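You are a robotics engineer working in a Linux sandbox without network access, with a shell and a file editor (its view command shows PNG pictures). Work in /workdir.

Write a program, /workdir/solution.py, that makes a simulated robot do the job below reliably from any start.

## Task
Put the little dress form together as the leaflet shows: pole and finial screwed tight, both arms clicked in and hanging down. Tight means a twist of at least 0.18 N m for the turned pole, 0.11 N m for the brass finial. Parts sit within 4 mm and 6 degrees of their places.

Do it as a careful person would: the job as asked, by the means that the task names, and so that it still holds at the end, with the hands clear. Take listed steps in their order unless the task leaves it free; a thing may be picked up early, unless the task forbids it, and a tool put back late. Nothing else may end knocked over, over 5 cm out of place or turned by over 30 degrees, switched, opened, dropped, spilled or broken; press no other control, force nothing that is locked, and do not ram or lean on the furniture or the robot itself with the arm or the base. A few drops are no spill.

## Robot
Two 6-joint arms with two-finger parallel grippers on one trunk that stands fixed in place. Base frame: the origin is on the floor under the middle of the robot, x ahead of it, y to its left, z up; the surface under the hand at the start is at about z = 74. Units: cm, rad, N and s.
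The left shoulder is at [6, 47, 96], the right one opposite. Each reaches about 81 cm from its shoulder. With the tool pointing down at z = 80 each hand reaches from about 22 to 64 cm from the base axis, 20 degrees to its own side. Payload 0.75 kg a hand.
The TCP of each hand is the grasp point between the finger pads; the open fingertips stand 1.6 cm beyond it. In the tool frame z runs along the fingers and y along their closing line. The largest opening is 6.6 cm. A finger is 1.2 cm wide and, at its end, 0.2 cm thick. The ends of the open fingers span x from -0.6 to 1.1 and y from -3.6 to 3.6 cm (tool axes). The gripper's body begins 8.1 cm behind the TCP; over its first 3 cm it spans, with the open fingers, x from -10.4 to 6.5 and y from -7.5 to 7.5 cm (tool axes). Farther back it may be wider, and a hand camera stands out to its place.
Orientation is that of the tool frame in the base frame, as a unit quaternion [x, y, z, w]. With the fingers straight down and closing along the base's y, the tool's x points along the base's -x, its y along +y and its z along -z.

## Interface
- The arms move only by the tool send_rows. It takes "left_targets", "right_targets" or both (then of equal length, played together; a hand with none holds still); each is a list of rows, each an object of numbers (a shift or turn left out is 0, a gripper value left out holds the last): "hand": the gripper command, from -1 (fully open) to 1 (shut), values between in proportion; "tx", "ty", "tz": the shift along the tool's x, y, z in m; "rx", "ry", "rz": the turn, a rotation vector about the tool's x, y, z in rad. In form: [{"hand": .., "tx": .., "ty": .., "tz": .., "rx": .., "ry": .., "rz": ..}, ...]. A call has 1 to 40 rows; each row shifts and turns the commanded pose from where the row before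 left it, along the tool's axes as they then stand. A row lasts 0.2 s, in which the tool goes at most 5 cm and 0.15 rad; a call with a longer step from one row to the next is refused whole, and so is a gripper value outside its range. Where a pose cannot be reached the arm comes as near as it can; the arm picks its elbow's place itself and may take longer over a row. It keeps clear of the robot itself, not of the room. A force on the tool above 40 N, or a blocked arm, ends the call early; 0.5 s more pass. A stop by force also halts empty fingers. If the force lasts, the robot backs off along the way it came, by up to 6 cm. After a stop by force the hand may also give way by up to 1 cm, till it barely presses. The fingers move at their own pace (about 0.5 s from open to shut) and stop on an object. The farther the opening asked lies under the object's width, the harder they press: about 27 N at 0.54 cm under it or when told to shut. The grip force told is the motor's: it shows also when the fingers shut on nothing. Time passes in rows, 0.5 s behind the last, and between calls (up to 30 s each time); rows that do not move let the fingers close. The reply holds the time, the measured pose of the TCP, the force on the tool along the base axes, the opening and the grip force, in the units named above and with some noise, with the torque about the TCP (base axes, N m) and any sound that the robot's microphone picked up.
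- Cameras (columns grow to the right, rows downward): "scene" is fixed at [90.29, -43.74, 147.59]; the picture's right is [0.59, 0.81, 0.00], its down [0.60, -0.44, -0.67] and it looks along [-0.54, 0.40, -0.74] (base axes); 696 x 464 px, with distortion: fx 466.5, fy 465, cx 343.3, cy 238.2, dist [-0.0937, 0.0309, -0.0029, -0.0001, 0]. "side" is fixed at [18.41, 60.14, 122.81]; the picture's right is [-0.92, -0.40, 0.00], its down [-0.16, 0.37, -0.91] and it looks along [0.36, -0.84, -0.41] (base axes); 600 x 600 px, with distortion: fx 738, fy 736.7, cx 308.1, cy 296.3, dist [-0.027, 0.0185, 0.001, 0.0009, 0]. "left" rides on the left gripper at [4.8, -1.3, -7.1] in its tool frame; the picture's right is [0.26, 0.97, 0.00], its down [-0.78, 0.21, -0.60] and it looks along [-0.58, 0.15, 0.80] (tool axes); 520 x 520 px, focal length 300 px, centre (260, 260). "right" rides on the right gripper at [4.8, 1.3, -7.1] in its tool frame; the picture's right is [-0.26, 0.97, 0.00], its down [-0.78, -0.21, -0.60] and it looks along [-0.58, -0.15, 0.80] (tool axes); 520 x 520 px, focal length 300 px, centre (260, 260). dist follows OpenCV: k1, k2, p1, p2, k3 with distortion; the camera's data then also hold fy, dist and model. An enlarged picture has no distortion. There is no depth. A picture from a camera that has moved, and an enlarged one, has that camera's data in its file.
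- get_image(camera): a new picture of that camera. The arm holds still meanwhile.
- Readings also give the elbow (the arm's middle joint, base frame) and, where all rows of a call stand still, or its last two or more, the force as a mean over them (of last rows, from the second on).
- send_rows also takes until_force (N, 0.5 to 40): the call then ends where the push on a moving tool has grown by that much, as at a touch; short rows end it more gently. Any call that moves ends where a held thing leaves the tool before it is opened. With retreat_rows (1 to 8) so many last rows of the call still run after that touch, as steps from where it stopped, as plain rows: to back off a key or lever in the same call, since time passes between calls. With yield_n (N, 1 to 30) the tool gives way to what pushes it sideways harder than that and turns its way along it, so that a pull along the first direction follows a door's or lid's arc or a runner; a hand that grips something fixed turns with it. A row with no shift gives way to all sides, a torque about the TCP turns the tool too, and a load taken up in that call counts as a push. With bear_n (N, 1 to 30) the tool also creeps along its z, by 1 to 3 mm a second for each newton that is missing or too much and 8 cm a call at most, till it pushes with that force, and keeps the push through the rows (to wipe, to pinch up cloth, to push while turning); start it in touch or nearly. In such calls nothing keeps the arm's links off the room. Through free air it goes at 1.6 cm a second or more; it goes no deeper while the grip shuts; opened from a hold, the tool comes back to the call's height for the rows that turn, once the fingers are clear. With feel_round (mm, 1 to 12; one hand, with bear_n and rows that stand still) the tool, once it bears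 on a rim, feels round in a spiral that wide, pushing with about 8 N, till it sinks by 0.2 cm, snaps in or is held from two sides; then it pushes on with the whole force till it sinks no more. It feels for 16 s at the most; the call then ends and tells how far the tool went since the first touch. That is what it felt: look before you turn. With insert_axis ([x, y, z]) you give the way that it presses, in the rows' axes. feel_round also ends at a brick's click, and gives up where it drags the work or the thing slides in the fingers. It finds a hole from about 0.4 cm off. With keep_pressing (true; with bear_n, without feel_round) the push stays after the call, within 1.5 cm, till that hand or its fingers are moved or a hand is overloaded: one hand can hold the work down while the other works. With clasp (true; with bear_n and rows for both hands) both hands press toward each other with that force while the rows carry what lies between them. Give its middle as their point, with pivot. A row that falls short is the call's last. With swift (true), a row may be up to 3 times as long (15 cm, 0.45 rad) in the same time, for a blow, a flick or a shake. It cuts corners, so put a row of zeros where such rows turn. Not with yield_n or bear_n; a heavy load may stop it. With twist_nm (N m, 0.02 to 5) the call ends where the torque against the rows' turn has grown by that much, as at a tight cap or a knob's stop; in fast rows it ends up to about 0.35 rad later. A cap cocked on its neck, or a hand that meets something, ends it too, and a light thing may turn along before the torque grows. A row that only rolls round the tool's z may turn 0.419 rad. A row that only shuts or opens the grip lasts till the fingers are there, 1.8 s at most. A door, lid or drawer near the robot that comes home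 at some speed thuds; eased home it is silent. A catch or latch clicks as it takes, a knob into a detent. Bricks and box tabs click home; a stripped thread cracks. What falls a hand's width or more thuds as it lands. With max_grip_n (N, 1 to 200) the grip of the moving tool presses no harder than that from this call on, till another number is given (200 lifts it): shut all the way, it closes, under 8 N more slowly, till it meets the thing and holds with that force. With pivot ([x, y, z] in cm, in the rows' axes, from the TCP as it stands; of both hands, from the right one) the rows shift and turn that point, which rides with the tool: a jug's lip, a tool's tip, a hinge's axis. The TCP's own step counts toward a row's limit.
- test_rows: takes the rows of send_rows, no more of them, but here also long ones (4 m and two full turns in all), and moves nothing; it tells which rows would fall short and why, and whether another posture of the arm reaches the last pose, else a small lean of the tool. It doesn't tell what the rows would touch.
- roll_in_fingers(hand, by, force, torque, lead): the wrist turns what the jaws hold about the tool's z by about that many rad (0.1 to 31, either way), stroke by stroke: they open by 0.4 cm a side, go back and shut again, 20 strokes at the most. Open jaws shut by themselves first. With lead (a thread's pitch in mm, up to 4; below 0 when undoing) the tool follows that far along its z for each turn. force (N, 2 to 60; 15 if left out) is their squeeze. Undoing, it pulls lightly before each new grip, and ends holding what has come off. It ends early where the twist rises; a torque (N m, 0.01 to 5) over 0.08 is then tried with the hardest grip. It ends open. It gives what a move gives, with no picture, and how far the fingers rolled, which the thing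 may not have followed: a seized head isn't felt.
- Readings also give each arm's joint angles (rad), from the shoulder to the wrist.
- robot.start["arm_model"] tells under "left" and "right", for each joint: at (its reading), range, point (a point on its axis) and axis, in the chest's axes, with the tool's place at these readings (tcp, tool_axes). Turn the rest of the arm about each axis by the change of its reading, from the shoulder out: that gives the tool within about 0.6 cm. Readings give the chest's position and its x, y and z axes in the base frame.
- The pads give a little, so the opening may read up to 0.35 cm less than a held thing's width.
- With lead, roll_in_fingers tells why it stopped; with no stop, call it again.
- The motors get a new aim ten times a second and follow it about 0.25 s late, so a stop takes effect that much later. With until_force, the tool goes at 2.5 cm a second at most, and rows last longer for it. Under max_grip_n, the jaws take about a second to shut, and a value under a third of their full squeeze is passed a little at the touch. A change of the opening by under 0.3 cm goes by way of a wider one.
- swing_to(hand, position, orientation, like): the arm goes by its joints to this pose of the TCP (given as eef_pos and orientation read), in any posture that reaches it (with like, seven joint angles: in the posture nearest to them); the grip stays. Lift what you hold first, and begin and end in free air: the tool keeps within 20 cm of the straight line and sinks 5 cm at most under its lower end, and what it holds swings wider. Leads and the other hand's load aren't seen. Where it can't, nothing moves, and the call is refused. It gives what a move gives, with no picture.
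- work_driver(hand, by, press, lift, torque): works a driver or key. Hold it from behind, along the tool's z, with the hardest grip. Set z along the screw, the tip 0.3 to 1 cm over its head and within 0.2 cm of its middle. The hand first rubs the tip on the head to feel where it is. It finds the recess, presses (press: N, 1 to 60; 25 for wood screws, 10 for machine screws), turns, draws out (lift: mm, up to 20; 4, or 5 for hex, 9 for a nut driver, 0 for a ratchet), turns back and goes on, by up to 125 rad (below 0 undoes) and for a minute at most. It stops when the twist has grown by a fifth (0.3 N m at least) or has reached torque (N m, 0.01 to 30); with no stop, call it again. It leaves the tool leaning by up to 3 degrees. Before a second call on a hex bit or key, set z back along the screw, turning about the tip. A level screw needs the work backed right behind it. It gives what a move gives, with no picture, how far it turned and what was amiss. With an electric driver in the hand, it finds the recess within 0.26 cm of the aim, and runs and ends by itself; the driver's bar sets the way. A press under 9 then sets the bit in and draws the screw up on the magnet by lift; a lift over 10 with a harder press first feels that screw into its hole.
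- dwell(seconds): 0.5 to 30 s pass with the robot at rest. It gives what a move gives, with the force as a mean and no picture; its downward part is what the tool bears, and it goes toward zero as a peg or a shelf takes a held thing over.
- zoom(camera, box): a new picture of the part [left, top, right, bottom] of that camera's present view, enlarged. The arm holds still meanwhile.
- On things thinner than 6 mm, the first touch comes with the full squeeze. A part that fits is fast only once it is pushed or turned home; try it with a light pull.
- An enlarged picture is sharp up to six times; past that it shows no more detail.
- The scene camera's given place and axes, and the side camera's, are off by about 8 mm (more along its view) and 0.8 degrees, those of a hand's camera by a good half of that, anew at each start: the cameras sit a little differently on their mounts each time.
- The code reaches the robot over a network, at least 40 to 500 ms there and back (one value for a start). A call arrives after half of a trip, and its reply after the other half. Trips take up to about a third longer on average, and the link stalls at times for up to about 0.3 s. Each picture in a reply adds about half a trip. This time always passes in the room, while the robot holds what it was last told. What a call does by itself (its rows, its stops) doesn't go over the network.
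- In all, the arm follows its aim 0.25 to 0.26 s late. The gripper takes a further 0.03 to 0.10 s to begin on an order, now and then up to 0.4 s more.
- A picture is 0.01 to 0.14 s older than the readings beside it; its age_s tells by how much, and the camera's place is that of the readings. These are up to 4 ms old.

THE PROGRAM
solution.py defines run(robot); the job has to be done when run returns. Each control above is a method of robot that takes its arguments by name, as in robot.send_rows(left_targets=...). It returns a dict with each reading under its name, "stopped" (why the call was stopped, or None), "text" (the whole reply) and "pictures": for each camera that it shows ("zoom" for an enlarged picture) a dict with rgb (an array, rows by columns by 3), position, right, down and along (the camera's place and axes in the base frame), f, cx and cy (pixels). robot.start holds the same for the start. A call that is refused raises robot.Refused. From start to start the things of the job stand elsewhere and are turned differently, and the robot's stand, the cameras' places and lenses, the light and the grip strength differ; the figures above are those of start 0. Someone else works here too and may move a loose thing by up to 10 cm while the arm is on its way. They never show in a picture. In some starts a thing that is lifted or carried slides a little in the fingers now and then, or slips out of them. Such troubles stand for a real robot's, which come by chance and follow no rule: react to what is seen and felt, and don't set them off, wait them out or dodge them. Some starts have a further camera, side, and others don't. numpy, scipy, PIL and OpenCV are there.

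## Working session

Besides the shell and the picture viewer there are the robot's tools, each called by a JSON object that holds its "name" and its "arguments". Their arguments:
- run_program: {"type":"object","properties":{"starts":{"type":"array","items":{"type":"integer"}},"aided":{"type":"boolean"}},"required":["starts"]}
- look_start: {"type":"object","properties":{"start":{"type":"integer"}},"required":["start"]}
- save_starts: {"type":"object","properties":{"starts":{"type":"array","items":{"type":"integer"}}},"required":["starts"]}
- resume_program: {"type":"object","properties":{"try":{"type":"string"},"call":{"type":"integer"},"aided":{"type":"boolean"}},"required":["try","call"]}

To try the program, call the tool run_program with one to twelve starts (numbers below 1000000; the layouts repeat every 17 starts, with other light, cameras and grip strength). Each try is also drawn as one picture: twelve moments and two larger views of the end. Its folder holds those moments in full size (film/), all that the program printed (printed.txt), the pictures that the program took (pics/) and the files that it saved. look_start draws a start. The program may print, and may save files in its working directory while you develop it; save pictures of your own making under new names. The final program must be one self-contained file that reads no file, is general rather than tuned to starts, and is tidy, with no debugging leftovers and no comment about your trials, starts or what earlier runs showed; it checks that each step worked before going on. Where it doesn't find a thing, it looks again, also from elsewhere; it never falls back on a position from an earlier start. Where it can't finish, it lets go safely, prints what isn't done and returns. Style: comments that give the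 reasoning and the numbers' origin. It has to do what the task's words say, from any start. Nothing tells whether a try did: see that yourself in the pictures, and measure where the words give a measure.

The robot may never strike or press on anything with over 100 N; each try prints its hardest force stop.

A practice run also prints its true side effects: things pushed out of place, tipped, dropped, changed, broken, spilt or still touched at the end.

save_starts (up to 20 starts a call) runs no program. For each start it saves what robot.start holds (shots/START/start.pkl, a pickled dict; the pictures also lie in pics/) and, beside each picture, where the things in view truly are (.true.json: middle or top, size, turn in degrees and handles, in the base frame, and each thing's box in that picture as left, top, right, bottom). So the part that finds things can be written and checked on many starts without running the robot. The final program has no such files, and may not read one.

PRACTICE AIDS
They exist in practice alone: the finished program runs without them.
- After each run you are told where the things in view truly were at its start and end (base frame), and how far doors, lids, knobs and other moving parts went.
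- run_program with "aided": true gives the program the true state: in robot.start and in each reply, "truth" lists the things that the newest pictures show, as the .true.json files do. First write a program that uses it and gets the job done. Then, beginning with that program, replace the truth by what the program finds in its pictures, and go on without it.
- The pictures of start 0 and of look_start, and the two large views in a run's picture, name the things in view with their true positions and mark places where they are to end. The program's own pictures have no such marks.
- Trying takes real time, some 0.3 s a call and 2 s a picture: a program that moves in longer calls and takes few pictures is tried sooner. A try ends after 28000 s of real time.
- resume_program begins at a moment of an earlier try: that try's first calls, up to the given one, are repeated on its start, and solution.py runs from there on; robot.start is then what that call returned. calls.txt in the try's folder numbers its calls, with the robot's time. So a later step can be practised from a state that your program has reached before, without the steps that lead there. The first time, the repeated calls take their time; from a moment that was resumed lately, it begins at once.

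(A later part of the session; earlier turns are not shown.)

```bash
cd /workdir; sed -n 125,215p runs/042_start59/log.txt | cut -c1-200
```

```text
72  r feed 31.68 11.93 78.22 F -4 -10 -0.2
73  r feed 31.68 11.96 78.21 F -4 -10 2.1
74  r feed 31.79 12.14 78.20 F -4 -6 4.3
75  r relax1 31.79 12.15 78.21 F -1 -4 -4.3
75 >> let_go right    
76  r grip1 31.90 12.43 78.53 F -0 -3 -2.5 gap 2.7 0.1
77  r follow8 31.19 11.12 83.76 F 2 5 -0.7
78 v078_right f574 foot 0.97/2/0.9 d[0.04 0.03 0.09], finial 0.85/0/0.9
78    iron foot est [31.91 12.41 76.  ] est-true [ 0.31 -0.39  0.  ] tilt est 0.0 true 0 yaw -63.0
79 CHECKPOINT 2 79 t 199.4
79 == STEP 2 2, the pin dish t 199.4 real 235 cpu 36
80 v080_scene f744 foot 0.96/0/1.0, dish 0.95/0/1.0, torso 0.92/1/1.0, cap 1.00/0/1.0, collar 0.96/0/1.0, pole 0.94/0/1.0, finial 0.86/0/1.0, arm 0.83/0/0.8, arm 0.82/1/1.0
81 v081_side f1058 foot 0.92/2/1.0, dish 0.85/0/1.0, torso 0.96/0/0.2, collar 0.71/0/0.5, pole 0.87/0/1.0, finial 0.96/0/1.0, arm 0.96/0/1.0, arm 0.90/0/1.0
81 >> arrange pin dish  left cost 0.5 pitch 10 -> [32. 12. 76.] cpu 0.8
81 >> take pin dish left cost 0.5 pitch 10 -> [32. 12. 76.]
82  l follow30 52.97 11.92 80.88 F -1 2 1.2 q [-0.65  0.87  1.05  0.02  1.06  0.19]
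83 v083_left f957 dish 0.12/2/1.0 d[-0.12 -0.04 -0.08]
83 v083_left f957 dish 0.12/0/1.0 d[-0.15 -0.03 -0.04]
83 PRINT Step 2, the pin dish: the pin dish is not where it was. ['work', 'f', 'put_on', 'mount', 'take', 'close_on']
83 >> recover
83 >> free_hand left
85  l relax1 52.97 11.91 80.88 F -2 2 0.8
86  l grip1 52.97 11.90 80.88 F -2 1 0.2 gap 6.6 0.0
86 >> free_hand right
88  r relax1 31.11 11.15 83.95 F -0 0 -1.7
89  r grip1 31.15 11.14 84.02 F -1 -2 -1.9 gap 4.32 0.1
89 >> look_round
90  l follow30 33.41 37.80 110.57 F 0 -1 0.2 q [-0.3  -0.46  1.91 -0.01  1.35 -0.  ]
91  r follow39 33.39 -39.56 110.56 F 0 0 0.2 q [ 0.26 -0.47  1.92  0.05  1.34 -0.05]
92 v092_scene f744 dish 0.06/0/0.3, torso 0.91/1/0.7, cap 1.00/0/1.0, collar 0.93/0/1.0, pole 0.95/0/1.0, arm 0.84/0/0.6, arm 0.85/0/1.0
93 v093_side f1058 foot 0.93/1/1.0, dish 0.14/0/1.0, torso 0.91/4/1.0 d[-0.03  0.13  0.06], collar 0.68/0/0.5, pole 0.84/0/1.0, finial 0.98/0/1.0, arm 0.95/0/1.0, arm 0.89/0/1.0
94  l follow13 30.52 26.70 103.02 F 1 -0 -0.3 q [-0.64 -0.2   1.91 -0.06  1.35  0.19]
94 >> aim left      True cpu 0.1
95 v095_left f300 foot 0.96/1/1.0 d[ 0.01 -0.07 -0.09], dish 0.14/2/1.0 d[-0.01  0.03 -0.11], pole 0.83/0/1.0, collar 0.69/0/1.0
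95 >> find pin dish  True cpu 0.9
95 == STEP 2 2, the pin dish t 234.6 real 270 cpu 39
96 v096_scene f744 torso 0.90/1/0.7, cap 1.00/0/1.0, collar 0.94/0/1.0, pole 0.95/0/1.0, arm 0.85/0/0.6, arm 0.83/0/1.0
97 v097_side f1058 foot 0.92/0/1.0, torso 0.91/3/1.0 d[-0.02  0.1   0.04], collar 0.68/0/0.5, pole 0.85/0/1.0, finial 0.97/0/1.0, arm 0.94/0/1.0, arm 0.91/0/1.0, dish 0.91/0/1.0 d[ 0.06 -0.37 -0.01]
97 >> turn_over pin dish
97 >> take pin dish left cost 0.9 pitch 180 -> [35. -9. 97.]
98  l follow25 49.23 12.64 80.80 F 1 0 -0.1 q [-0.69  0.87  1.05  0.04  1.23 -1.42]
99 v099_left f929 dish 0.42/17/1.0 d[-0.41  0.57 -0.17]
99 v099_left f929 dish 0.65/16/1.0 d[-0.44  0.93  0.3 ]
100  l follow6 48.14 13.53 80.23 F 2 -2 -1.5
101  l grip1 48.14 13.52 80.25 F 3 -1 -1.3 gap 6.6 0.0
102  l follow7 48.48 13.46 78.06 F 1 -1 0.3
103 v103_left f843 dish 0.66/8/1.0 d[-0.03 -0.01  0.19]
104  l feed 48.62 13.40 77.30 F -1 3 1.1
104      left [-0.17  0.12 -0.26]
105  l feed 48.47 13.60 76.35 F -4 3 1.8
105      left [-0.02 -0.08  0.09]
106  l feed 48.46 13.62 76.01 F -2 2 1.2
106      left [-0.02 -0.1   0.08]
107  l feed 48.35 13.70 75.69 F -4 3 2.3
107      left [ 0.1  -0.18  0.15]
108  l feed 48.42 13.59 75.68 F -2 2 1.6
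108      left [ 0.03 -0.07  0.16]
109  l feed 48.45 13.55 75.67 F 3 -2 -1.1
109      left [-0.01 -0.03  0.17]
110  l grip1 48.43 13.51 75.70 F 2 -2 -0.1 gap 5.53 32.9
111  l follow8 48.45 13.56 78.07 F 4 -2 -2.5
112  l follow5 48.33 13.55 78.80 F 0 -1 -2.7
113 v113_left f602 dish 0.87/2/0.9 d[-0.01 -0.06  0.32], finial 0.75/1/0.3 d[-0.12 -0.    0.01]
114  l follow33 50.96 -4.41 96.94 F 1 -2 -2.0 q [-0.87  0.64  1.26  0.13  0.22 -0.53]
116  l follow29 34.79 -8.41 96.88 F -1 -0 -1.1 q [-1.07  0.92  1.57  0.15 -1.49  0.49]
117  r follow21 37.79 -14.90 100.80 F 1 0 0.6 q [ 0.41  0.28  1.7   1.08  1.33 -0.58]
118 v118_right f988 dish 0.51/3/0.9 d[-0.03 -0.12 -0.15], finial 0.90/0/0.9 d[0.11 0.02 0.05]
118 v118_right f988 finial 0.90/0/0.9 d[0.11 0.02 0.05], dish 0.47/2/0.9 d[-0.06 -0.29  0.07]
118 PRINT Step 2, the pin dish: the pin dish is not where it was. ['put_on', 'mount', 'arrange', 'turn_over', 'close_on']
118 >> recover
118 >> free_hand left
120  l relax1 34.86 -8.39 96.90 F -0 -0 -0.2
120 >> put_down left 
122  l follow45 69.83 16.33 120.18 F 2 -0 -0.4 q [-0.48  0.56  1.06 -0.24 -0.22 -0.54]
124  l follow28 48.12 13.68 77.98 F -4 4 -0.1 q [-0.69  0.87  1.15  0.06  1.15 -1.43]
125 v125_left f678 dish 0.87/1/0.9, finial 0.67/1/0.2
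126  l feed 48.54 13.33 77.54 F -1 0 -0.1
127  l feed 48.39 13.50 76.66 F -0 -1 1.3
128  l feed 48.45 13.52 76.32 F -5 4 0.3
129  l feed 48.49 13.51 76.11 F -3 2 0.9
130  l feed 48.51 13.51 75.89 F -5 2 2.5
131  l feed 48.59 13.45 75.90 F -4 2 4.8
132  l feed 48.60 13.45 75.88 F -6 4 8.9
133  l relax1 48.60 13.45 75.88 F 2 -1 3.2
133 >> let_go left    
134  l grip1 48.62 13.47 75.88 F 2 -2 0.2 gap 6.6 0.0
135  l follow8 48.55 13.46 80.49 F 2 -2 -0.8
136 v136_left f808 finial 0.82/1/0.2 d[-0.08 -0.02  0.01], dish 0.66/4/1.0 d[0.04 0.04 0.16]
136    pin dish est [48.63 13.46 74.65] est-true [ 0.33 -0.34 -0.05] tilt est 180.0 true 0 yaw -104.0
136 >> free_hand right
138  r relax1 37.70 -14.93 100.76 F 2 -0 0.7
```

```bash
cd /workdir; cat src/84_carrying.py src/85_fitting.py
```

```text
# ---------------------------------------------------------------------------------------------
# Making room, and shifting parts to where the hand that needs them reaches well
# ---------------------------------------------------------------------------------------------
HANDY = 2.6  # a move that costs more is worth a stop on the way
OFF_TABLE, OFF_SHOULDER = 3, 3.5  # how far off its place a carried part arrives
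MEETINGS = np.array([[40.0, 0, 98], [36, -10, 98], [36, 10, 98]])  # both hands reach there, lying level


class Carrier(Surveyor):
    def resting(self, part, spot, yaw):
        """The part's pose when it lies as laid out, with its middle over spot. A padded arm gets
        its peg level on the nearer side."""
        rest = part.rests()[0]
        upward = -part.local[2, :3] if isinstance(part.parent, Linkage) else part.pose[2, :3]
        if part in self.arms and upward[1] < 0:
            rest = part.spun(rest, np.pi)
        return frame(spot, about(2, yaw)) @ rest

    def fitter_of(self, part):
        return self.helper if part in self.arms else self.worker

    def free_places(self, part, carrier, count=8):
        """(cost, pose) pairs on the bare table, clear of the work, within the carrier's reach and
        as near as may be to where the part's fitter works best, 44 cm from its shoulder."""
        spots, yaws = grid(*BENCH, 2), YAWS[::2 if part in self.arms else 24]
        outlines = np.array([carry(self.resting(part, np.zeros(3), yaw), part.points[::7]) for yaw in yaws])
        outlines = spots[:, None, None] + outlines
        space = self.room.space(outlines, [part]).min(2)
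        near, far = (np.linalg.norm((spots - h.shoulder)[:, :2], axis=1)[:, None] for h in (self.fitter_of(part), carrier))
        cost = 0.05 * np.abs(near - 44) + 0.1 * np.maximum(far - 56, 0) + 3 / (space + 0.01)
        # The gripper's bracket sweeps 12.5 cm round the pole, at the height of the torso's chest.
        from_work = np.linalg.norm((outlines - self.place)[..., :2], axis=3).min(2)
        cost[np.minimum(space, from_work - (11 if part is self.torso else 6.5)) < 2] = np.inf
        places, taken = [], []
        for i in np.argsort(cost.min(1)):
            if cost[i].min() < np.inf and len(taken) < count and all(np.linalg.norm(spots[i] - t) > 4 for t in taken):
                taken.append(spots[i])
                turns = zip(cost[i], yaws) if part in self.arms else ((cost[i, 0], yaw) for yaw in YAWS)
                places += [(c, self.resting(part, spots[i], yaw)) for c, yaw in turns if c < np.inf]
        return places

    def shift(self, part, move):
        self.take(part, move)
        self.put_down(move.hand, [(0, move.goal)])

    def stops(self, part):
        """Each hand's cheapest moves that set the part down on a free place."""
        grasps = self.grasps(part)
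        if part in self.arms:
            # With the peg toward the palm, no hand could lay it level.
            grasps = [g for hold in ARM_HOLDS for g in self.grasps(part, hold=hold) if unit(g.local[:2, 2])[0] > -0.8]
        for hand in self.hands:
            places = self.free_places(part, hand)
            for _ in range(3):
                move = self.choose(part, grasps, places, OFF_TABLE, [hand])
                if move is None:
                    break
                yield move
                places = [(cost, pose) for cost, pose in places
                          if np.linalg.norm(carry(pose, part.middle) - carry(move.goal, part.middle)) > 3]

    def set_aside(self, part):
        move = min(self.stops(part), key=lambda move: move.cost, default=None)
        if move is None:
            raise Trouble(f"there is no place for the {part.name}")
        self.shift(part, move)

    def put_back(self, hand):
        """Set the held part down on a free place or where it was, with the grip that it has."""
        part = hand.held
        if part is self.foot and part.pose[2, 3] < TABLE_Z + 2:
            return self.stand(hand, self.resting(part, np.r_[part.pose[:2, 3], TABLE_Z], heading(part.pose[:3, 0])))
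        places = self.free_places(part, hand) + [(2, hand.taken_from)] * (hand.taken_from is not None)
        self.put_down(hand, places)

    def turn_over(self, part):
        """A flat part that lies upside down goes from hand to hand, and the second takes it from its underside."""
        here, moves = part.local, []
        part.local = self.resting(part, self.place, 0)
        seconds = self.grasps(part, (0,))
        part.local = here
        for giver, taker in (self.hands, self.hands[::-1]):
            goals = []
            for spot, swing, pitch, roll in itertools.product(MEETINGS, (-0.4, 0, 0.4), (1.0, 1.5), YAWS[::3]):
                tool = frame(spot, tool_axes(heading(giver.shoulder - taker.shoulder) + swing, pitch, roll))
                rated = self.rate(taker, [tool, tool @ frame((0, 0, -6))], OPEN, [], [part])
                if rated:
                    goals += [(rated[0], tool @ inverse(grasp.local)) for grasp in seconds[:2]]
            moves.append(self.choose(part, [g for g in self.grasps(part) if g.cost < 0.7], goals, 0, [giver]))
        move = min(filter(None, moves), key=lambda move: move.cost, default=None)
        if move is None:
            raise Trouble(f"no hand can turn the {part.name} over")
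        giver, taker, options = move.hand, self.room.other(move.hand), []
        self.take(part, move)
        self.go(giver, move.leaving)
        for grasp in seconds:
            tool = part.pose @ grasp.local
            rated = self.rate(taker, [tool @ frame((0, 0, -back)) for back in (0, 3, 6)], grasp.gap, [], [part])
            if rated:
                apart = self.room.clearance(taker, rated[1], grasp.gap, [], [part], enough=1).min()
                options += [(rated[0] - 3 * apart, grasp, rated[1])] * bool(apart > -0.2)
        if not options:
            raise Trouble(f"the {taker.side} hand does not get at the {part.name}")
        _, grasp, postures = min(options, key=lambda option: option[0])
        self.close_on(taker, part, grasp, postures)
        self.attach(taker, part, grasp)
        giver.held = giver.taken_from = None
        self.release(giver, part)
        self.sight.look(giver.camera, part)
        self.put_back(taker)

    def best_stop(self, part, chooser, least):
        """The stop on the way, if any, after which the chooser's move costs less than `least`."""
        best, here = None, part.local
        for stop in self.stops(part):
            part.local = stop.goal
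            onward = chooser()
            part.local = here
            if onward is not None and onward.cost + 0.3 * max(stop.cost - HANDY, 0) < least:
                best, least = stop, onward.cost + 0.3 * max(stop.cost - HANDY, 0)
        return best

    def arrange(self, part, chooser, needed=True):
        """The move that chooser finds, after a stop on the way where that makes it much easier.
        If there is none and it is needed, the neighbour that is to blame is set aside."""
        self.glance()
        if part.wrong_way_up:
            (self.set_aside if part in self.arms else self.turn_over)(part)
        direct = chooser()
        if direct is None or direct.cost > HANDY:
            stop = self.best_stop(part, chooser, np.inf if direct is None else direct.cost - 0.5)
            if stop is not None:
                self.shift(part, stop)
                direct = chooser()
        if direct is not None or not needed:
            return direct
        neighbours = [p for p in self.parts if p.known and p.parent is None and p not in (part, self.foot)]
        for other in sorted(neighbours, key=lambda p: np.linalg.norm(p.centre - part.centre) - p.size)[:3]:
            other.known = False
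            to_blame = chooser() or self.best_stop(part, chooser, np.inf)
            other.known = True
            if to_blame:
                self.set_aside(other)
                direct = self.arrange(part, chooser, False)
                if direct is not None:
                    return direct
        raise Trouble(f"no hand can bring the {part.name} to its place")

    def plan_work(self):
        """Choose where to build. The finial ends up 34 cm high, and a hand gets straight down onto
        it only 41 to 47 cm from its shoulder; the other hand reaches there from up to 73 cm.
        Each part that has to be shifted, being in the way or too far from its hand, costs about 1."""
        spots, options = grid(*BENCH, 1), []
        spots = spots[self.room.space(spots, self.parts) > 6]
        for hand, other in (self.hands, self.hands[::-1]):
            near, far = (np.linalg.norm((spots - h.shoulder)[:, :2], axis=1) for h in (hand, other))
            relays = sum(np.linalg.norm((p.centre - (other if p in self.arms else hand).shoulder)[:2]) > 62
                         for p in self.parts)
            for spot, a, b in zip(spots, near, far):
                if 41 < a < 47 and b < 73:
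                    gaps = {p: np.linalg.norm((carry(p.pose, p.points) - spot)[:, :2], axis=1).min()
                            - (13 if p is self.torso else 7.5) for p in self.parts if p is not self.foot}
                    in_way = [p for p in gaps if gaps[p] < 0]
                    cost = 0.15 * abs(a - 44) + 0.08 * abs(b - 68) + sum(1 + p.heavy for p in in_way) \
                        + 0.7 * relays + 0.1 * sum(max(3 - abs(gap), 0) for gap in gaps.values())
                    options.append((cost, hand, spot, in_way))
        if not options:
            raise Trouble("there is no place to build the form")
        _, self.worker, self.place, in_way = min(options, key=lambda option: option[0])
        self.helper = self.room.other(self.worker)
        return in_way

    def shoulders(self):
        """A padded arm's seat for each way in which the torso can be turned."""
        return [frame(self.torso.pose[:3, 3], about(2, yaw)) @ self.socket(1).seat for yaw in YAWS]

    def fetch_arm(self, arm):
        """The helper's move that takes a padded arm to the shoulder of the torso, turned to suit.
        The hand leans away from the peg, which keeps the fingers off the torso. Its camera is toward
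        the arm's upper end."""
        grasps = [g for g in self.grasps(arm, (-100, -90, -80)) if g.local[0, 2] > 0]
        goals = [(0, seat) for seat in self.shoulders()]
        return self.choose(arm, grasps, goals, OFF_SHOULDER, [self.helper], True, self.stack())

    def as_if_built(self, action):
        """The action's result with the form standing in its place."""
        saved = self.belief.save()
        self.foot.put(None, frame(self.place), np.zeros(6))
        for part, mate in self.mates.items():
            part.put(mate.base, mate.base.pose @ mate.seat, np.zeros(6))
        result = action()
        self.belief.restore(saved)
        return result

    def lay_arms_ready(self):
        """Once the torso is on, it is in the way of shifting the padded arms."""
        for arm in sorted(self.arms, key=lambda a: np.linalg.norm(a.centre - self.helper.shoulder)):
            self.arrange(arm, lambda: self.as_if_built(lambda: self.fetch_arm(arm)), False)

    def set_foot(self):
        for part in self.plan_work():
            self.set_aside(part)
        self.lay_arms_ready()
        if np.linalg.norm((self.foot.pose[:3, 3] - self.place)[:2]) > 1.5:
            goals = [(0, frame(self.place, about(2, yaw))) for yaw in YAWS]
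            self.shift(self.foot, self.arrange(self.foot, lambda: self.choose(
                self.foot, self.grasps(self.foot), goals, OFF_TABLE, self.hands)))
# ---------------------------------------------------------------------------------------------
# Fitting: bringing a held part onto its stud or into its hole
# ---------------------------------------------------------------------------------------------
class Fitter(Carrier):
    def offer(self, hand, mate, out):
        """The tool's pose that holds its part `out` cm off the seat; a round part keeps its turn."""
        part, seat = hand.held, mate.base.pose @ shifted(mate.seat, mate.out * out)
        if part not in self.arms:
            seat = frame(seat[:3, 3], turn_between(part.pose[:3, 2], seat[:3, 2]) @ part.pose[:3, :3])
        return self.tool_for(hand, seat)

    def standing_out(self, part, mate):
        """How far the part is off its seat: along the way in, and aside."""
        off = (inverse(mate.base.pose) @ part.pose)[:3, 3] - mate.seat[:3, 3]
        return off @ mate.out, np.linalg.norm(np.cross(off, mate.out))

    def seated(self, part, mate, within=0.3):
        """The task allows 4 mm and 6 degrees; a quarter of that is kept for the error of the look."""
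        return self.standing_out(part, mate)[0] < within and \
            angle_between(part.pose[:3, 2], mate.base.pose[:3, 2]) < 4.5 * DEG

    def watch(self, hand, mate):
        """Bring the other hand's camera up, looking as nearly along the line on which the fingers
        close as they allow: a held part can swivel about that line."""
        observer, mouth = self.room.other(hand), carry(mate.base.pose, mate.mouth)
        side = hand.pose[:3, 1] * np.sign(hand.pose[:3, 1] @ (observer.shoulder - mouth))
        return self.sight.aim(observer, mouth + np.outer([-0.5, 0, 0.5], UP), 20,
                              from_about(heading(side), 20 * DEG), but=[mate.base, hand.held], part=hand.held)

    @staticmethod
    def round_joint(part, mate):
        """Points that a picture of the joint should take in."""
        mouth = carry(mate.base.pose, mate.mouth)
        return np.vstack([part.corners, mouth + (2.5 + 0.3 * part.size) * np.vstack([np.eye(3), -np.eye(3)])])

    def look_at_mate(self, camera, part, mate):
        """True if the part shows and its base does not belie it. A held part may have slid or
        swivelled between the pads since the last look, but not across them."""
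        if isinstance(part.parent, Linkage):
            self.belief.loosen(part.slot, [0.15, 0.02, 0.15, 0.01, 0.03, 0.01])
        for _ in range(2):
            # A touch shifts the foot, and sways the torso on its rod.
            self.belief.loosen(self.foot.slot, [0.04, 0.04, 0, 0, 0, 0])
            if mate.base is self.torso:
                self.belief.loosen(self.torso.slot, [0.02, 0.02, 0.02, 0.004, 0.004, 0])
            part_seen, base_seen = self.sight.look(camera, part, mate.base, points=self.round_joint(part, mate))
            if part_seen and base_seen is not False:
                return True
        return False

    def insert(self, hand, mate):
        """Peck: come down lightly, and if the part lands beside the mouth, lift it and look again.
        Pressing on would swivel it in the fingers. The watching camera is least sure of the
        distance, so the hand's own looks across that, and later pecks aim beyond and short."""
        part, camera = hand.held, self.room.other(hand).camera
        for beyond in (0, 0, 0.2, -0.2, 0.35, -0.35):
            hand.glide(self.offer(hand, mate, mate.entry + 1.6))
            hand.way_out = hand.pose
            hand.feed(self.offer(hand, mate, mate.entry + 1.2), gain=0.8)
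            if not self.look_at_mate(camera, part, mate):
                raise Trouble(f"the {part.name} is not seen over the {mate.base.name}")
            self.sight.look(hand.camera, part, mate.base, points=self.round_joint(part, mate))
            aside = beyond * level(heading(part.centre - camera.pose[:3, 3]))
            for out in (0.9, 0.65, 0.4):
                hand.feed(shifted(self.offer(hand, mate, mate.entry + out), aside))
            hand.push(shifted(self.offer(hand, mate, mate.entry - 0.8), aside), 3.5, 0.25, 0.3)
            # A thread holds as soon as it is on, so there the arm's readings have to do if the look fails.
            seen = self.look_at_mate(camera, part, mate) or mate.loose > 0
            if seen and self.standing_out(part, mate)[0] < max(mate.entry - 0.35, (mate.entry + mate.loose) / 2):
                return
        raise Trouble(f"the {part.name} does not go onto the {mate.base.name}")

    def mount(self, part):
        """Set a round part onto its stud. One that has stuck there is drawn off and set on anew."""
        mate = self.mates[part]
        approach = mate.entry + 2

        def goals():
            return [(0, mate.base.pose @ mate.seat @ frame(R=about(2, yaw))) for yaw in YAWS]

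        def chooser():
            return self.choose(part, self.grasps(part), goals(), approach, self.hands, True)

        move = self.arrange(part, chooser) if part.parent is None else chooser()
        if move is None:
            raise Trouble(f"no hand gets at the {part.name}")
        hand, camera = move.hand, self.room.other(move.hand).camera
        if part.parent is None:
            self.take(part, move)
            self.go(hand, self.deliver(hand, goals(), approach, True).leaving)
        else:
            self.close_on(hand, part, move.grasp, move.taking)
            self.attach(hand, part, move.grasp)
            hand.way_out = self.offer(hand, mate, mate.entry + 1.6)
        self.sight.look(hand.camera, part, mate.base)
        if not self.watch(hand, mate):
            raise Trouble(f"no camera gets a view of the {mate.base.name}")
        if mate.base is self.torso:
            self.belief.loosen(self.torso.slot, [0.1] * 3 + [0.003] * 3)
        if not self.look_at_mate(camera, part, mate):
            raise Trouble(f"the {part.name} is not seen over the {mate.base.name}")
        self.insert(hand, mate)
        for force in (4.5, 7, 9):
            hand.push(self.offer(hand, mate, -1.0), force, 0.4)
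            self.look_at_mate(camera, part, mate)
            out = self.standing_out(part, mate)[0] - mate.loose
            if out < 0.3:
                break
        if out > max(mate.entry / 2, 0.3):
            raise Trouble(f"the {part.name} sticks on the {mate.base.name}")
        seat = mate.base.pose @ shifted(mate.seat, mate.out * mate.loose)
        seat[:3, :3] = turn_between(part.pose[:3, 2], seat[:3, 2]) @ part.pose[:3, :3]
        hand.relax()
        self.let_go(hand, mate.base, seat, [0.04, 0.04, 0.1 + abs(out), 0.01, 0.01, 0.05])
        self.confirm(self.room.other(hand), part, mate, mate.loose + 0.3)

    def view_mate(self, hand, part, mate, swing=0.0):
        """Bring a free hand's camera up for a look at the joint from that hand's side."""
        seat = (mate.base.pose @ mate.seat)[:3, 3]
        self.sight.aim(hand, seat + UP, 20, from_about(heading(hand.shoulder - seat) + swing, 20 * DEG),
                       but=[part, mate.base], part=part)

    def confirm(self, hand, part, mate, within=0.3):
        """See that the part sits on its seat. If no view shows it there at all, it counts as lost."""
        for swing in (0.6, -0.6, None):
            if self.look_at_mate(hand.camera, part, mate):
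                break
            if swing is None:
                part.lose()
                raise Trouble(f"the {part.name} is not seen on the {mate.base.name}")
            self.view_mate(hand, part, mate, swing)
        if not self.seated(part, mate, within):
            raise Trouble(f"the {part.name} does not sit right on the {mate.base.name}")
```

```bash
cd /workdir; cat dev/off.py; cat src/25_shapes.py; cat src/35_search.py; ls runs/042_start59 | head -30
```

```text
exec(open('/workdir/dev/lib.py').read())
import os
os.makedirs('/tmp/off',exist_ok=True);os.chdir('/tmp/off')
exec(open('/workdir/dev/harness.py').read())
def log(*a): _print(*a)
print=_print
class Fake:
    Refused=KeyError
def offline(path,cls=None):
    d=pickle.load(open('/workdir/'+path,'rb'));r=Fake();r.start=pickle.load(open('/workdir/shots/0/start.pkl','rb'))
    job=restore(cls or Job,r,d)
    for h,x in zip(job.hands,d['hands']): h.linkage.joints=x['joints']
    return job
def picture_of(run,call):
    d='/workdir/runs/'+run;calls=sorted(int(os.path.basename(f)[1:].split('_')[0]) for f in glob.glob(d+'/v[0-9]*.jpg'))
    f=sorted((f for f in glob.glob(d+'/pics/*.png') if not os.path.basename(f).startswith('000')),key=lambda f:int(os.path.basename(f).split('_')[0]))[calls.index(call)]
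    p=json.load(open(f[:-4]+'.json'));p['rgb']=cv2.imread(f)[:,:,::-1].copy();return p
def show_to(job,p):
    job.robot.robot.get_image=lambda camera:dict(pictures={camera:p});job.robot.robot.zoom=lambda camera,box:dict(pictures={'zoom':p})
def replay(run,call):
    """the job as it was before this picture was measured"""
    job=offline('runs/%s/st/%d.pkl'%(run,call));d=pickle.load(open('/workdir/runs/%s/st/%d.pkl'%(run,call),'rb'))
    for h,x in zip(job.hands,d['hands']): h.gap=x['gap']
    show_to(job,picture_of(run,call));cam=[c for c in job.belief.nodes if isinstance(c,Camera) and c.name==d['camera']][0]
    return job,cam,[job.parts[i] for i in d['first']]
# The parts, measured from enlarged pictures. Each has its origin in the middle of its underside,
# but for the padded arm: its origin is where the peg leaves the washer, the peg runs along x.
FOOT = [Lathe("iron", [(0, 0, 0), (0, 0, 5.484), (0.402, 0, 5.476), (0.512, 0, 5.405), (1.27, 0, 2.697),
                       (1.851, 0, 1.715), (2.2, 1, 1.7), (2.2, 0, 0)]),
        Lathe("steel", [(2.2, 0, 0), (2.2, 1, 0.29), (3.864, 0, 0.29), (4, 0, 0.19), (4, 0, 0)])]
DISH = [Lathe("brass", [(0, 0, 0.39), (0, 0, 2.362), (0.308, 0, 2.781), (1.42, 1, 2.784), (1.42, 1, 2.634),
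                        (0.632, 1, 2.536), (0.424, 1, 0.339), (0, 0, 0.39)])]
POLE = [Lathe("wood", [(0, 0, 0), (0, 0, 1.368), (0.6, 0, 1.38), (1.12, 0, 0.9), (1.618, 0, 0.891),
                       (2.889, 0, 1.304), (3.593, 0, 1.283), (4.238, 0, 1.235), (5.212, 0, 0.906),
                       (5.86, 0, 0.79), (6.15, 0, 1.17), (6.45, 1, 1.19), (6.5, 0, 0)]),
        Lathe("steel", [(6.5, 0, 0), (6.5, 1, 0.5), (12.178, 0, 0.495), (12.6, 0, 0.294), (12.6, 0, 0)])]
COLLAR = [Lathe("brass", [(0, 0, 0.55), (0, 0, 1.354), (0.14, 0, 1.51), (1.221, 1, 1.504), (1.375, 1, 1.356),
                          (1.38, 1, 0.62), (1.271, 1, 0.54), (0, 0, 0.55)])]
CAP = [Lathe("wood", [(0, 0, 0.3), (0, 0, 1.374), (0.136, 0, 1.527), (0.854, 0, 1.532), (0.998, 0, 1.163),
                      (1.004, 1, 0.279), (0, 0, 0.3)])]
FINIAL = [Lathe("brass", [(0, 0, 0), (0, 0, 0.831), (0.237, 0, 0.848), (0.633, 0, 0.601), (0.993, 0, 0.638),
                          (1.42, 0, 1.136), (2.337, 0, 1.206), (3.063, 0, 0.515), (3.584, 0, 0.102), (3.6, 0, 0)])]
SOCKET = np.array([5.0, 0.1, 15.48])  # mouth of the hole in the shoulder on the torso's +x side
TORSO = [Lathe("linen", [(0, 0, 0), (0, 0, 3.83, 0.08, 0.58, 0, 0.07), (1.2, 0, 3.95, 0.1, 0.6, 0, 0.07),
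                         (2.56, 2, 4.03, 0.12, 0.61, 0.01, 0.07), (4.2, 0, 3.62, 0.13, 0.58, 0, 0.06),
                         (6.0, 0, 3.03, 0.08, 0.48, 0, 0.06), (7.72, 2, 2.59, 0, 0.35, 0, 0.04),
                         (9.4, 0, 2.77, -0.06, 0.37, 0, 0.04), (11, 0, 3.07, -0.17, 0.42, -0.05, 0, 0.22),
                         (12.46, 2, 3.31, -0.2, 0.53, -0.07, 0.03, 0.75), (14, 0, 3.25, -0.24, 0.61, 0, 0, 0.09),
                         (15.6, 0, 2.92, 0.03, 0.88, 0.09, 0.11), (16.8, 0, 2.5, 0.25, 1.01, 0.13, 0.26),
                         (17.6, 0, 1.87, 0.15, 0.55, 0.08, 0.08), (18.38, 2, 1.4, 0.1, 0.01),
                         (20, 1, 1.31, 0, 0.01), (20, 0, 0)]),
         Lathe("brass", [(20, 0, 0), (20, 1, 0.235), (21.81, 0, 0.235), (21.9, 0, 0.16), (21.9, 0, 0)])]
TORSO += [Lathe("wood", [(3.6, 0, 0.31), (3.92, 0, 1.045), (4.92, 1, 1.05), (5, 0, 0.97), (5, 0, 0.44),
                         (4.87, 1, 0.31), (3.6, 0, 0.31)], frame(SOCKET * [0, 1, 1], about(1, s * np.pi / 2)))
          for s in (1, -1)]
ARM = [Lathe("linen", [(-14.55, 0, 0), (-14.52, 0, 0.22), (-14.3, 0, 0.5), (-13.84, 0, 0.63), (-7, 0, 0.87),
                       (0, 0, 1.08), (0.51, 0, 0.95), (0.82, 0, 0.69), (1, 0, 0.3), (1, 0, 0)],
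             frame((-1.11, 0, 0.4), about(1, 0.074))),
       Lathe("wood", [(-0.6, 0, 0), (-0.6, 0, 0.95), (0, 1, 0.95), (0, 0, 0)], frame(R=about(1, np.pi / 2))),
       Lathe("brass", [(0, 0, 0), (0, 1, 0.295), (0.74, 0, 0.29), (0.98, 0, 0.15), (0.98, 0, 0)],
             frame(R=about(1, np.pi / 2)))]
# ---------------------------------------------------------------------------------------------
# Searching a picture for a part that may lie anywhere on the table
# ---------------------------------------------------------------------------------------------
BENCH = np.array([[20.0, -45.0], [74.0, 45.0]])  # corners of the area that either hand reaches
# Log ratios to the table's colour (brightness, red to blue, red to green), and their scatter.
COLOURS = {"brass": ((-0.85, 1.05, 0.24), (0.6, 0.45, 0.1)), "iron": ((-1.15, -0.03, 0), (0.35, 0.09, 0.06)),
           "wood": ((-1.05, 0.42, 0.24), (0.45, 0.22, 0.12)), "linen": ((-0.3, 0.16, 0.05), (0.5, 0.09, 0.05))}


def grid(low, high, step):
    """Points on the table between two corners, as rows of an array."""
    x, y = np.meshgrid(np.arange(low[0], high[0], step), np.arange(low[1], high[1], step), indexing="ij")
    return np.c_[x.ravel(), y.ravel(), np.full(x.size, TABLE_Z)]


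def pick(image, pixel, *layer):
    """The image's values at these pixels; those of its rim for pixels outside."""
    x, y = np.moveaxis(np.rint(pixel).astype(int), -1, 0)
    return image[(np.clip(y, 0, image.shape[0] - 1), np.clip(x, 0, image.shape[1] - 1), *layer)]


class Search:
    def __init__(self, view, screens):
        self.view, self.screens = view, [(inverse(view.pose) @ pose, solids) for pose, solids in screens]
        table = grid(BENCH[0] + 10, BENCH[1] - 15, 1)
        colours = pick(view.tone, view.project(table[view.shows(table)])) if view.shows(table).sum() > 50 \
            else view.tone[::8, ::8].reshape(-1, 3)
        # The table is the brighter half of what shows there.
        light = colours.sum(1)
        red, green, blue = np.moveaxis(2 * np.log(view.tone / np.median(colours[light >= np.median(light)], 0)), -1, 0)
        shade = np.dstack([(red + green + blue) / 3, red - blue, red - green])
        self.likeness = {name: np.exp(-0.5 * (((shade - mean) / sd) ** 2).sum(2)).astype(np.float16)
                         for name, (mean, sd) in COLOURS.items()}
        support = np.dstack(list(view.edge_maps()))
        # Print and wood grain have edges of all directions, which count for nothing.
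        self.support = (support - 0.6 * np.sort(support, 2)[..., 2:3]).astype(np.float16)
        gradient = np.sqrt(sum((g ** 2).sum(2) for g in view.slope))
        plain = (shade[..., 0] > -0.6) & (np.abs(shade[..., 1] - 0.03) < 0.14) & (gradient < 0.25 + 3 * view.grain)
        self.plain = cv2.erode(cv2.medianBlur(plain.astype(np.uint8), 3), np.ones((5, 5), np.uint8)) > 0

    def refresh(self):
        """Set the view's pose by what has been learnt about its camera since."""
        view, camera = self.view, self.view.camera
        view.pose = camera.pose if view.joints is None else camera.parent.tool(view.joints) @ camera.local

    def robot_screens(self):
        return [(self.view.pose @ pose, solids) for pose, solids in self.screens]

    def colour_match(self, solids, pose, screens):
        """How well the faces that the part turns to the camera have their colours. Small pieces of
        another colour count for more than their area, for they tell which way round it lies."""
        eye, total, weight = carry(inverse(pose), self.view.eye), 0.0, 1e-9
        for solid in solids:
            if solid.colour in COLOURS:
                points = solid.skin(eye, 60 if solid is solids[0] else 30)
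                points = carry(pose, points[~hidden(points, eye, [(np.eye(4), solids)])])
                scores = pick(self.likeness[solid.colour], self.view.project(points[self.view.shows(points, screens)]))
                total, weight = total + scores.sum(dtype=float), weight + len(scores)
        return total / weight

    def guesses(self, solids, rests, taken):
        """The best poses, by edges and colour, among the poses of rest shifted all over the table,
        leaving out where the `taken` convex things show. An outline serves for a tile of 18 cm."""
        view, found, body = self.view, [], solids[0]
        likeness = self.likeness[body.colour].astype(np.float32)
        for corners in taken:
            if ((corners - view.eye) @ view.pose[:3, 2]).min() > 1:
                cv2.fillConvexPoly(likeness, cv2.convexHull(np.rint(view.project(corners)).astype(np.int32)), 0)
        promising = cv2.blur(likeness, (7, 7)) > 0.25 + 0.1 * (body.colour == "linen")
        for corner in grid(*BENCH, 18):
            step = np.clip(2 * np.linalg.norm(corner + [9, 9, 0] - view.eye) / view.focal, 0.2, 0.4)
            spots = grid(corner, corner + 18, max(step, 0.05 * body.reach))
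            core = spots + carry(rests[0] @ body.pose, body.middle)
            spots = spots[view.shows(core) & pick(promising, view.project(core))]
            for rest in rests if len(spots) else ():
                pose, shifts = shifted(rest, spots.mean(0)), (spots - spots.mean(0))[:, None]
                skin = carry(pose, body.skin(carry(inverse(pose), view.eye), 40))
                tint = pick(likeness, view.project(skin + shifts)).mean(1) if len(skin) else np.zeros(1)
                if tint.max() < 0.35:
                    continue
                shifts, tint = shifts[tint >= 0.35], tint[tint >= 0.35]
                edges = Edges(view, solids[:1], pose, None, 7)
                directions = direction_of(edges.pixels(view, pose)[1])
                lines = pick(self.support, view.project(carry(pose, edges.points) + shifts), directions)
                score = lines[:, edges.kind != TAPE].mean(1, np.float32) + 0.4 * tint
                for _ in range(3):
                    best = score.argmax()
                    found.append((score[best], shifted(pose, shifts[best, 0])))
                    score[np.linalg.norm(shifts - shifts[best], axis=2)[:, 0] < 1.5] = 0
        return distinct(found, 5)


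def distinct(scored, count):
    """The best few of these (score, pose) pairs that lie 1.5 cm or 20 degrees apart."""
    kept = []
    for _, pose in sorted(scored, key=lambda pair: -pair[0]):
        if len(kept) < count and all(np.abs(twist_between(pose, other) * [1, 1, 1, 4, 4, 4]).max() > 1.5
                                     for other in kept):
            kept.append(pose)
    return kept
calls.txt
ck_1.pkl
ck_2.pkl
film
film.png
log.txt
map.png
pics
printed.txt
solution.py
st
v004_scene.jpg
v005_side.jpg
v007_left.jpg
v009_left.jpg
v012_right.jpg
v014_right.jpg
v016_right.jpg
v018_right.jpg
v020_right.jpg
v022_right.jpg
v024_right.jpg
v027_left.jpg
v029_left.jpg
v031_left.jpg
v033_left.jpg
v035_left.jpg
v038_right.jpg
v040_right.jpg
v042_scene.jpg
```

```bash
cd /workdir; sed -n 300,420p runs/042_start71/log.txt | cut -c1-200 | grep -v "   left \["
```

```text
206  l grip1 35.06 14.07 81.95 F 0 -0 1.6 gap 3.56 0.0
207  l roll14 35.06 14.14 81.73 F 1 0 1.3 Mz -0.03 q [-0.84  0.49  1.72 -0.06  0.87 -2.89]
208 v208_left f300 foot 1.01/0/0.5, dish 0.94/1/0.7, pole 0.90/2/0.9
209  l follow5 34.97 14.08 81.94 F 0 1 -1.1
210  l follow5 35.06 13.88 81.96 F 2 -2 -1.5
211  l grip1 35.09 13.99 81.97 F 2 -1 -0.3 gap 2.47 23.1
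212  l feed 35.08 13.99 81.94 F -1 2 0.3
213  l roll14 35.13 14.05 81.87 F -1 1 0.8 Mz 0.1 q [-0.84  0.49  1.71 -0.05  0.88  2.64]
213 >> regrip left turned pole  
214  l grip1 35.15 14.03 81.86 F 2 -1 1.0 gap 3.58 0.0
215  l roll14 35.00 14.01 81.82 F -0 0 0.6 Mz -0.03 q [-0.84  0.49  1.71 -0.06  0.88 -2.88]
216 v216_left f300 foot 1.01/0/0.5, dish 0.92/1/0.7, pole 0.89/2/0.9 d[ 0.02 -0.02 -0.09]
217  l follow5 34.92 14.07 81.90 F 1 -1 -1.3
218  l follow5 35.07 14.03 82.16 F 2 -2 -1.0
219  l grip1 35.05 14.03 82.15 F 1 -0 -0.1 gap 2.46 22.9
220  l feed 35.06 14.03 82.13 F -1 1 1.1
221  l roll14 35.10 14.09 82.07 F 1 -1 2.8 Mz 0.07 q [-0.84  0.49  1.71 -0.06  0.88  2.63]
221 >> regrip left turned pole  
222  l grip1 35.09 14.09 82.06 F -0 1 0.3 gap 3.56 0.0
223  l roll14 35.06 14.13 82.06 F -0 1 0.4 Mz -0.07 q [-0.84  0.49  1.71 -0.06  0.88 -2.88]
224 v224_left f300 foot 1.01/0/0.5, dish 0.94/1/0.7, pole 0.90/2/0.9 d[ 0.01 -0.02 -0.09]
225  l grip1 35.02 14.11 82.03 F -1 1 0.2 gap 2.46 22.4
226  l feed 35.02 14.11 82.03 F 1 -1 6.7
227  l roll14 34.99 14.12 81.97 F 2 -2 -0.7 Mz 0.01 q [-0.84  0.48  1.72 -0.05  0.87  2.64]
227 >> regrip left turned pole  
228  l grip1 34.93 14.14 81.97 F 0 -1 1.8 gap 3.56 0.1
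229  l roll14 34.86 14.27 81.93 F -2 2 0.9 Mz 0.01 q [-0.84  0.49  1.72 -0.05  0.88 -2.89]
230 v230_left f300 foot 1.00/0/0.5, dish 0.93/1/0.7, pole 0.88/2/0.8 d[ 0.01 -0.02 -0.08]
231  l follow5 34.83 14.21 81.94 F -0 -1 -1.9
232  l follow5 35.13 13.96 82.08 F -0 -1 0.2
233  l grip1 35.09 13.91 82.08 F 0 -0 0.1 gap 2.46 22.9
234  l feed 35.09 13.91 82.08 F -2 1 0.5
235 TEXT send_rows stopped in row 9 (left hand): the torque grew by the amount asked; the commanded pose is now the measured one [('stopped in row 9 (left hand)', 'the torque grew by the amount asked;
235  l roll14 35.26 14.24 82.05 F -1 1 0.7 Mz -0.24 q [-0.84  0.49  1.71 -0.05  0.88  0.34]
236  l feed 35.27 14.23 82.03 F -4 4 9.3
237  l roll1 35.25 14.23 82.03 F -5 5 6.4 Mz 0.25
238  l roll1 35.27 14.22 82.03 F -4 5 7.1 Mz 0.22
239  l roll1 35.28 14.19 82.03 F -4 4 6.0 Mz 0.27
240  l roll1 35.30 14.22 82.03 F -3 2 5.5 Mz 0.28
241  l roll1 35.30 14.22 82.03 F -2 2 7.2 Mz 0.29
242  l roll1 35.30 14.22 82.01 F -2 1 5.9 Mz 0.32
243  l roll1 35.32 14.23 82.02 F -3 4 6.5 Mz 0.19
244  l roll1 35.33 14.27 82.01 F -3 3 8.0 Mz 0.21
245  l roll1 35.36 14.30 82.02 F -3 4 7.2 Mz 0.18
246  l roll1 35.37 14.31 82.01 F -3 4 6.9 Mz 0.25
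247  l roll1 35.38 14.35 82.00 F -4 5 5.5 Mz 0.22
248  l roll1 35.40 14.37 82.01 F -4 4 5.6 Mz 0.22
249  l relax1 35.39 14.38 82.03 F -1 0 3.7
249 >> regrip left turned pole  
250  l grip1 35.40 14.31 82.02 F 1 -0 0.6 gap 3.51 0.1
251  l roll9 35.33 14.32 82.01 F -1 2 0.4 Mz -0.03
252 v252_left f300 foot 0.98/7/0.5 d[ 0.41 -0.24  0.03], dish 0.91/1/0.7, pole 0.89/1/0.8
253  l follow5 35.25 13.87 81.82 F -2 2 0.3
254  l follow5 35.59 13.69 81.90 F 0 -0 0.0
255  l grip1 35.52 13.61 81.89 F 1 -1 1.3 gap 2.47 22.9
256  l feed 35.54 13.61 81.88 F -1 2 6.5
257 TEXT send_rows stopped in row 5 (left hand): the held thing left the tool; the commanded pose is now the measured one [('stopped in row 5 (left hand)', 'the held thing left the tool; the commanded
257  l roll14 35.14 13.53 81.93 F -2 2 0.8 Mz -0.06 q [-0.85  0.5   1.69 -0.06  0.89 -1.3 ]
258  l feed 35.21 13.45 81.89 F -1 4 4.6
259  l roll1 35.19 13.45 81.87 F -2 4 5.5 Mz 0.26
260  l roll1 35.15 13.48 81.77 F -4 7 5.6 Mz 0.21
261  l roll1 35.16 13.40 81.78 F -3 4 3.9 Mz 0.21
262  l roll1 35.13 13.46 81.74 F -4 4 5.4 Mz 0.23
263  l roll1 35.09 13.52 81.68 F -4 8 5.9 Mz 0.22
264  l roll1 35.06 13.50 81.69 F -3 5 5.1 Mz 0.18
265  l roll1 35.06 13.48 81.68 F -3 6 4.4 Mz 0.18
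266  l roll1 35.17 13.46 81.67 F -2 4 4.3 Mz 0.22
267  l roll1 35.11 13.54 81.66 F -4 6 4.0 Mz 0.2
268  l roll1 35.09 13.52 81.65 F -3 5 5.2 Mz 0.18
269  l roll1 35.07 13.49 81.65 F -4 5 5.0 Mz 0.16
270  l roll1 35.06 13.48 81.68 F -4 5 4.5 Mz 0.16
271  l relax1 35.05 13.49 81.68 F -1 4 -0.3
271 >> regrip left turned pole  
272  l grip1 34.94 13.36 81.67 F -1 2 0.2 gap 3.6 0.0
273  l roll5 35.75 13.17 82.13 F 6 -1 6.2 Mz -0.28
274 v274_left f300 foot 0.07/1/0.5 d[ 0.21  0.02 -0.01], dish 0.30/19/0.7 d[ 0.76 -0.12 -0.02], pole 0.21/3/0.9 d[0.21 0.1  0.15]
274 v274_left f300 foot 0.37/22/0.4 d[1.58 2.27 0.  ], dish 0.34/7/0.7 d[ 1.46 -0.5  -0.06], pole 0.38/16/0.6 d[2.14 0.23 0.18]
275  l follow5 35.98 13.61 82.12 F 7 -2 0.5
276  l follow5 35.72 13.76 82.11 F 6 -3 2.6
277  l grip1 35.63 13.83 82.16 F 5 -1 1.8 gap 0.0 18.3
278  l feed 35.15 13.81 82.08 F 1 -1 0.6
279 TEXT send_rows stopped in row 14 (left hand): the torque grew by the amount asked; the commanded pose is now the measured one [('stopped in row 14 (left hand)', 'the torque grew by the amount aske
279  l roll14 34.60 13.80 82.02 F -1 1 0.7 Mz -0.04 q [-0.85  0.49  1.7  -0.07  0.9   2.53]
280  l feed 34.82 13.54 81.93 F -2 2 3.9
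281  l roll1 34.77 13.57 81.93 F -2 1 5.5 Mz 0.17
282  l roll1 34.76 13.64 81.92 F -4 2 3.0 Mz 0.13
283  l roll1 34.77 13.63 81.92 F -4 3 7.0 Mz 0.22
284  l roll1 34.80 13.66 81.91 F -2 2 5.6 Mz 0.19
285  l roll1 34.82 13.62 81.89 F -2 2 9.5 Mz 0.36
286  l roll1 34.68 13.73 81.91 F -4 3 6.4 Mz 0.18
287  l roll1 34.84 13.55 81.87 F -2 1 4.7 Mz 0.17
288  l roll1 34.76 13.67 81.88 F -2 1 2.0 Mz 0.07
289  l roll1 34.85 13.57 81.87 F -1 2 4.5 Mz 0.18
290  l roll1 34.73 13.66 81.86 F -3 4 7.4 Mz 0.16
291  l roll1 34.81 13.53 81.78 F -0 0 1.3 Mz 0.03
292  l roll1 34.81 13.58 81.76 F 0 -1 2.4 Mz 0.09
293  l relax1 34.90 13.50 81.74 F -1 -0 1.3
293 >> regrip left turned pole  
294  l grip1 34.43 13.08 81.79 F -1 -0 -0.9 gap 3.55 0.1
295  l roll14 34.98 13.26 82.08 F 0 -1 1.5 Mz -0.06 q [-0.85  0.5   1.7  -0.07  0.88 -2.88]
296 v296_left f300 foot 0.03/1/0.5 d[-0.19 -0.04 -0.02], dish 0.21/17/0.6 d[0.57 0.76 0.  ], pole 0.23/5/0.7 d[ 0.28 -0.07 -0.27]
296 v296_left f300 foot 0.08/5/0.4 d[ 0.23  1.28 -0.01], dish 0.31/11/0.5 d[1.67 1.16 0.07], pole 0.24/2/0.8 d[ 0.63 -0.36  0.01]
297  l follow5 35.43 13.84 81.89 F -1 0 -0.3
298  l grip1 35.41 13.88 81.90 F -2 2 0.5 gap 0.0 18.1
299  l feed 35.41 13.88 81.90 F -1 2 0.2
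300 TEXT send_rows stopped in row 8 (left hand): the torque grew by the amount asked; the commanded pose is now the measured one [('stopped in row 8 (left hand)', 'the torque grew by the amount asked;
300  l roll14 35.31 13.76 82.11 F -0 -0 -0.3 Mz 0.02 q [-0.84  0.49  1.7  -0.06  0.88 -0.69]
301  l feed 35.41 13.63 81.99 F 1 0 2.3
302  l roll1 35.44 13.67 81.94 F 1 -0 0.6 Mz 0.09
303  l roll1 35.41 13.75 81.90 F -2 1 1.8 Mz 0.07
304  l roll1 35.46 13.71 81.87 F 2 -1 0.0 Mz 0.03
305  l roll1 35.35 13.79 81.87 F -1 1 1.8 Mz 0.01
306  l roll1 35.37 13.76 81.86 F 0 -0 0.8 Mz 0.04
307  l roll1 35.37 13.75 81.86 F -0 -0 1.8 Mz 0.06
308  l roll1 35.31 13.87 81.67 F -1 0 -0.2 Mz 0.03
309  l roll1 35.33 13.85 81.67 F -1 -0 -0.3 Mz 0.01
310  l roll1 35.29 13.90 81.67 F -3 3 1.0 Mz 0.04
311  l roll1 35.32 13.78 81.67 F -0 1 1.0 Mz 0.08
312  l roll1 35.30 13.78 81.66 F -2 0 1.8 Mz 0.23
313  l roll1 35.14 13.86 81.65 F -4 2 2.2 Mz 0.23
314  l relax1 35.15 13.90 81.66 F -0 0 -0.4
```

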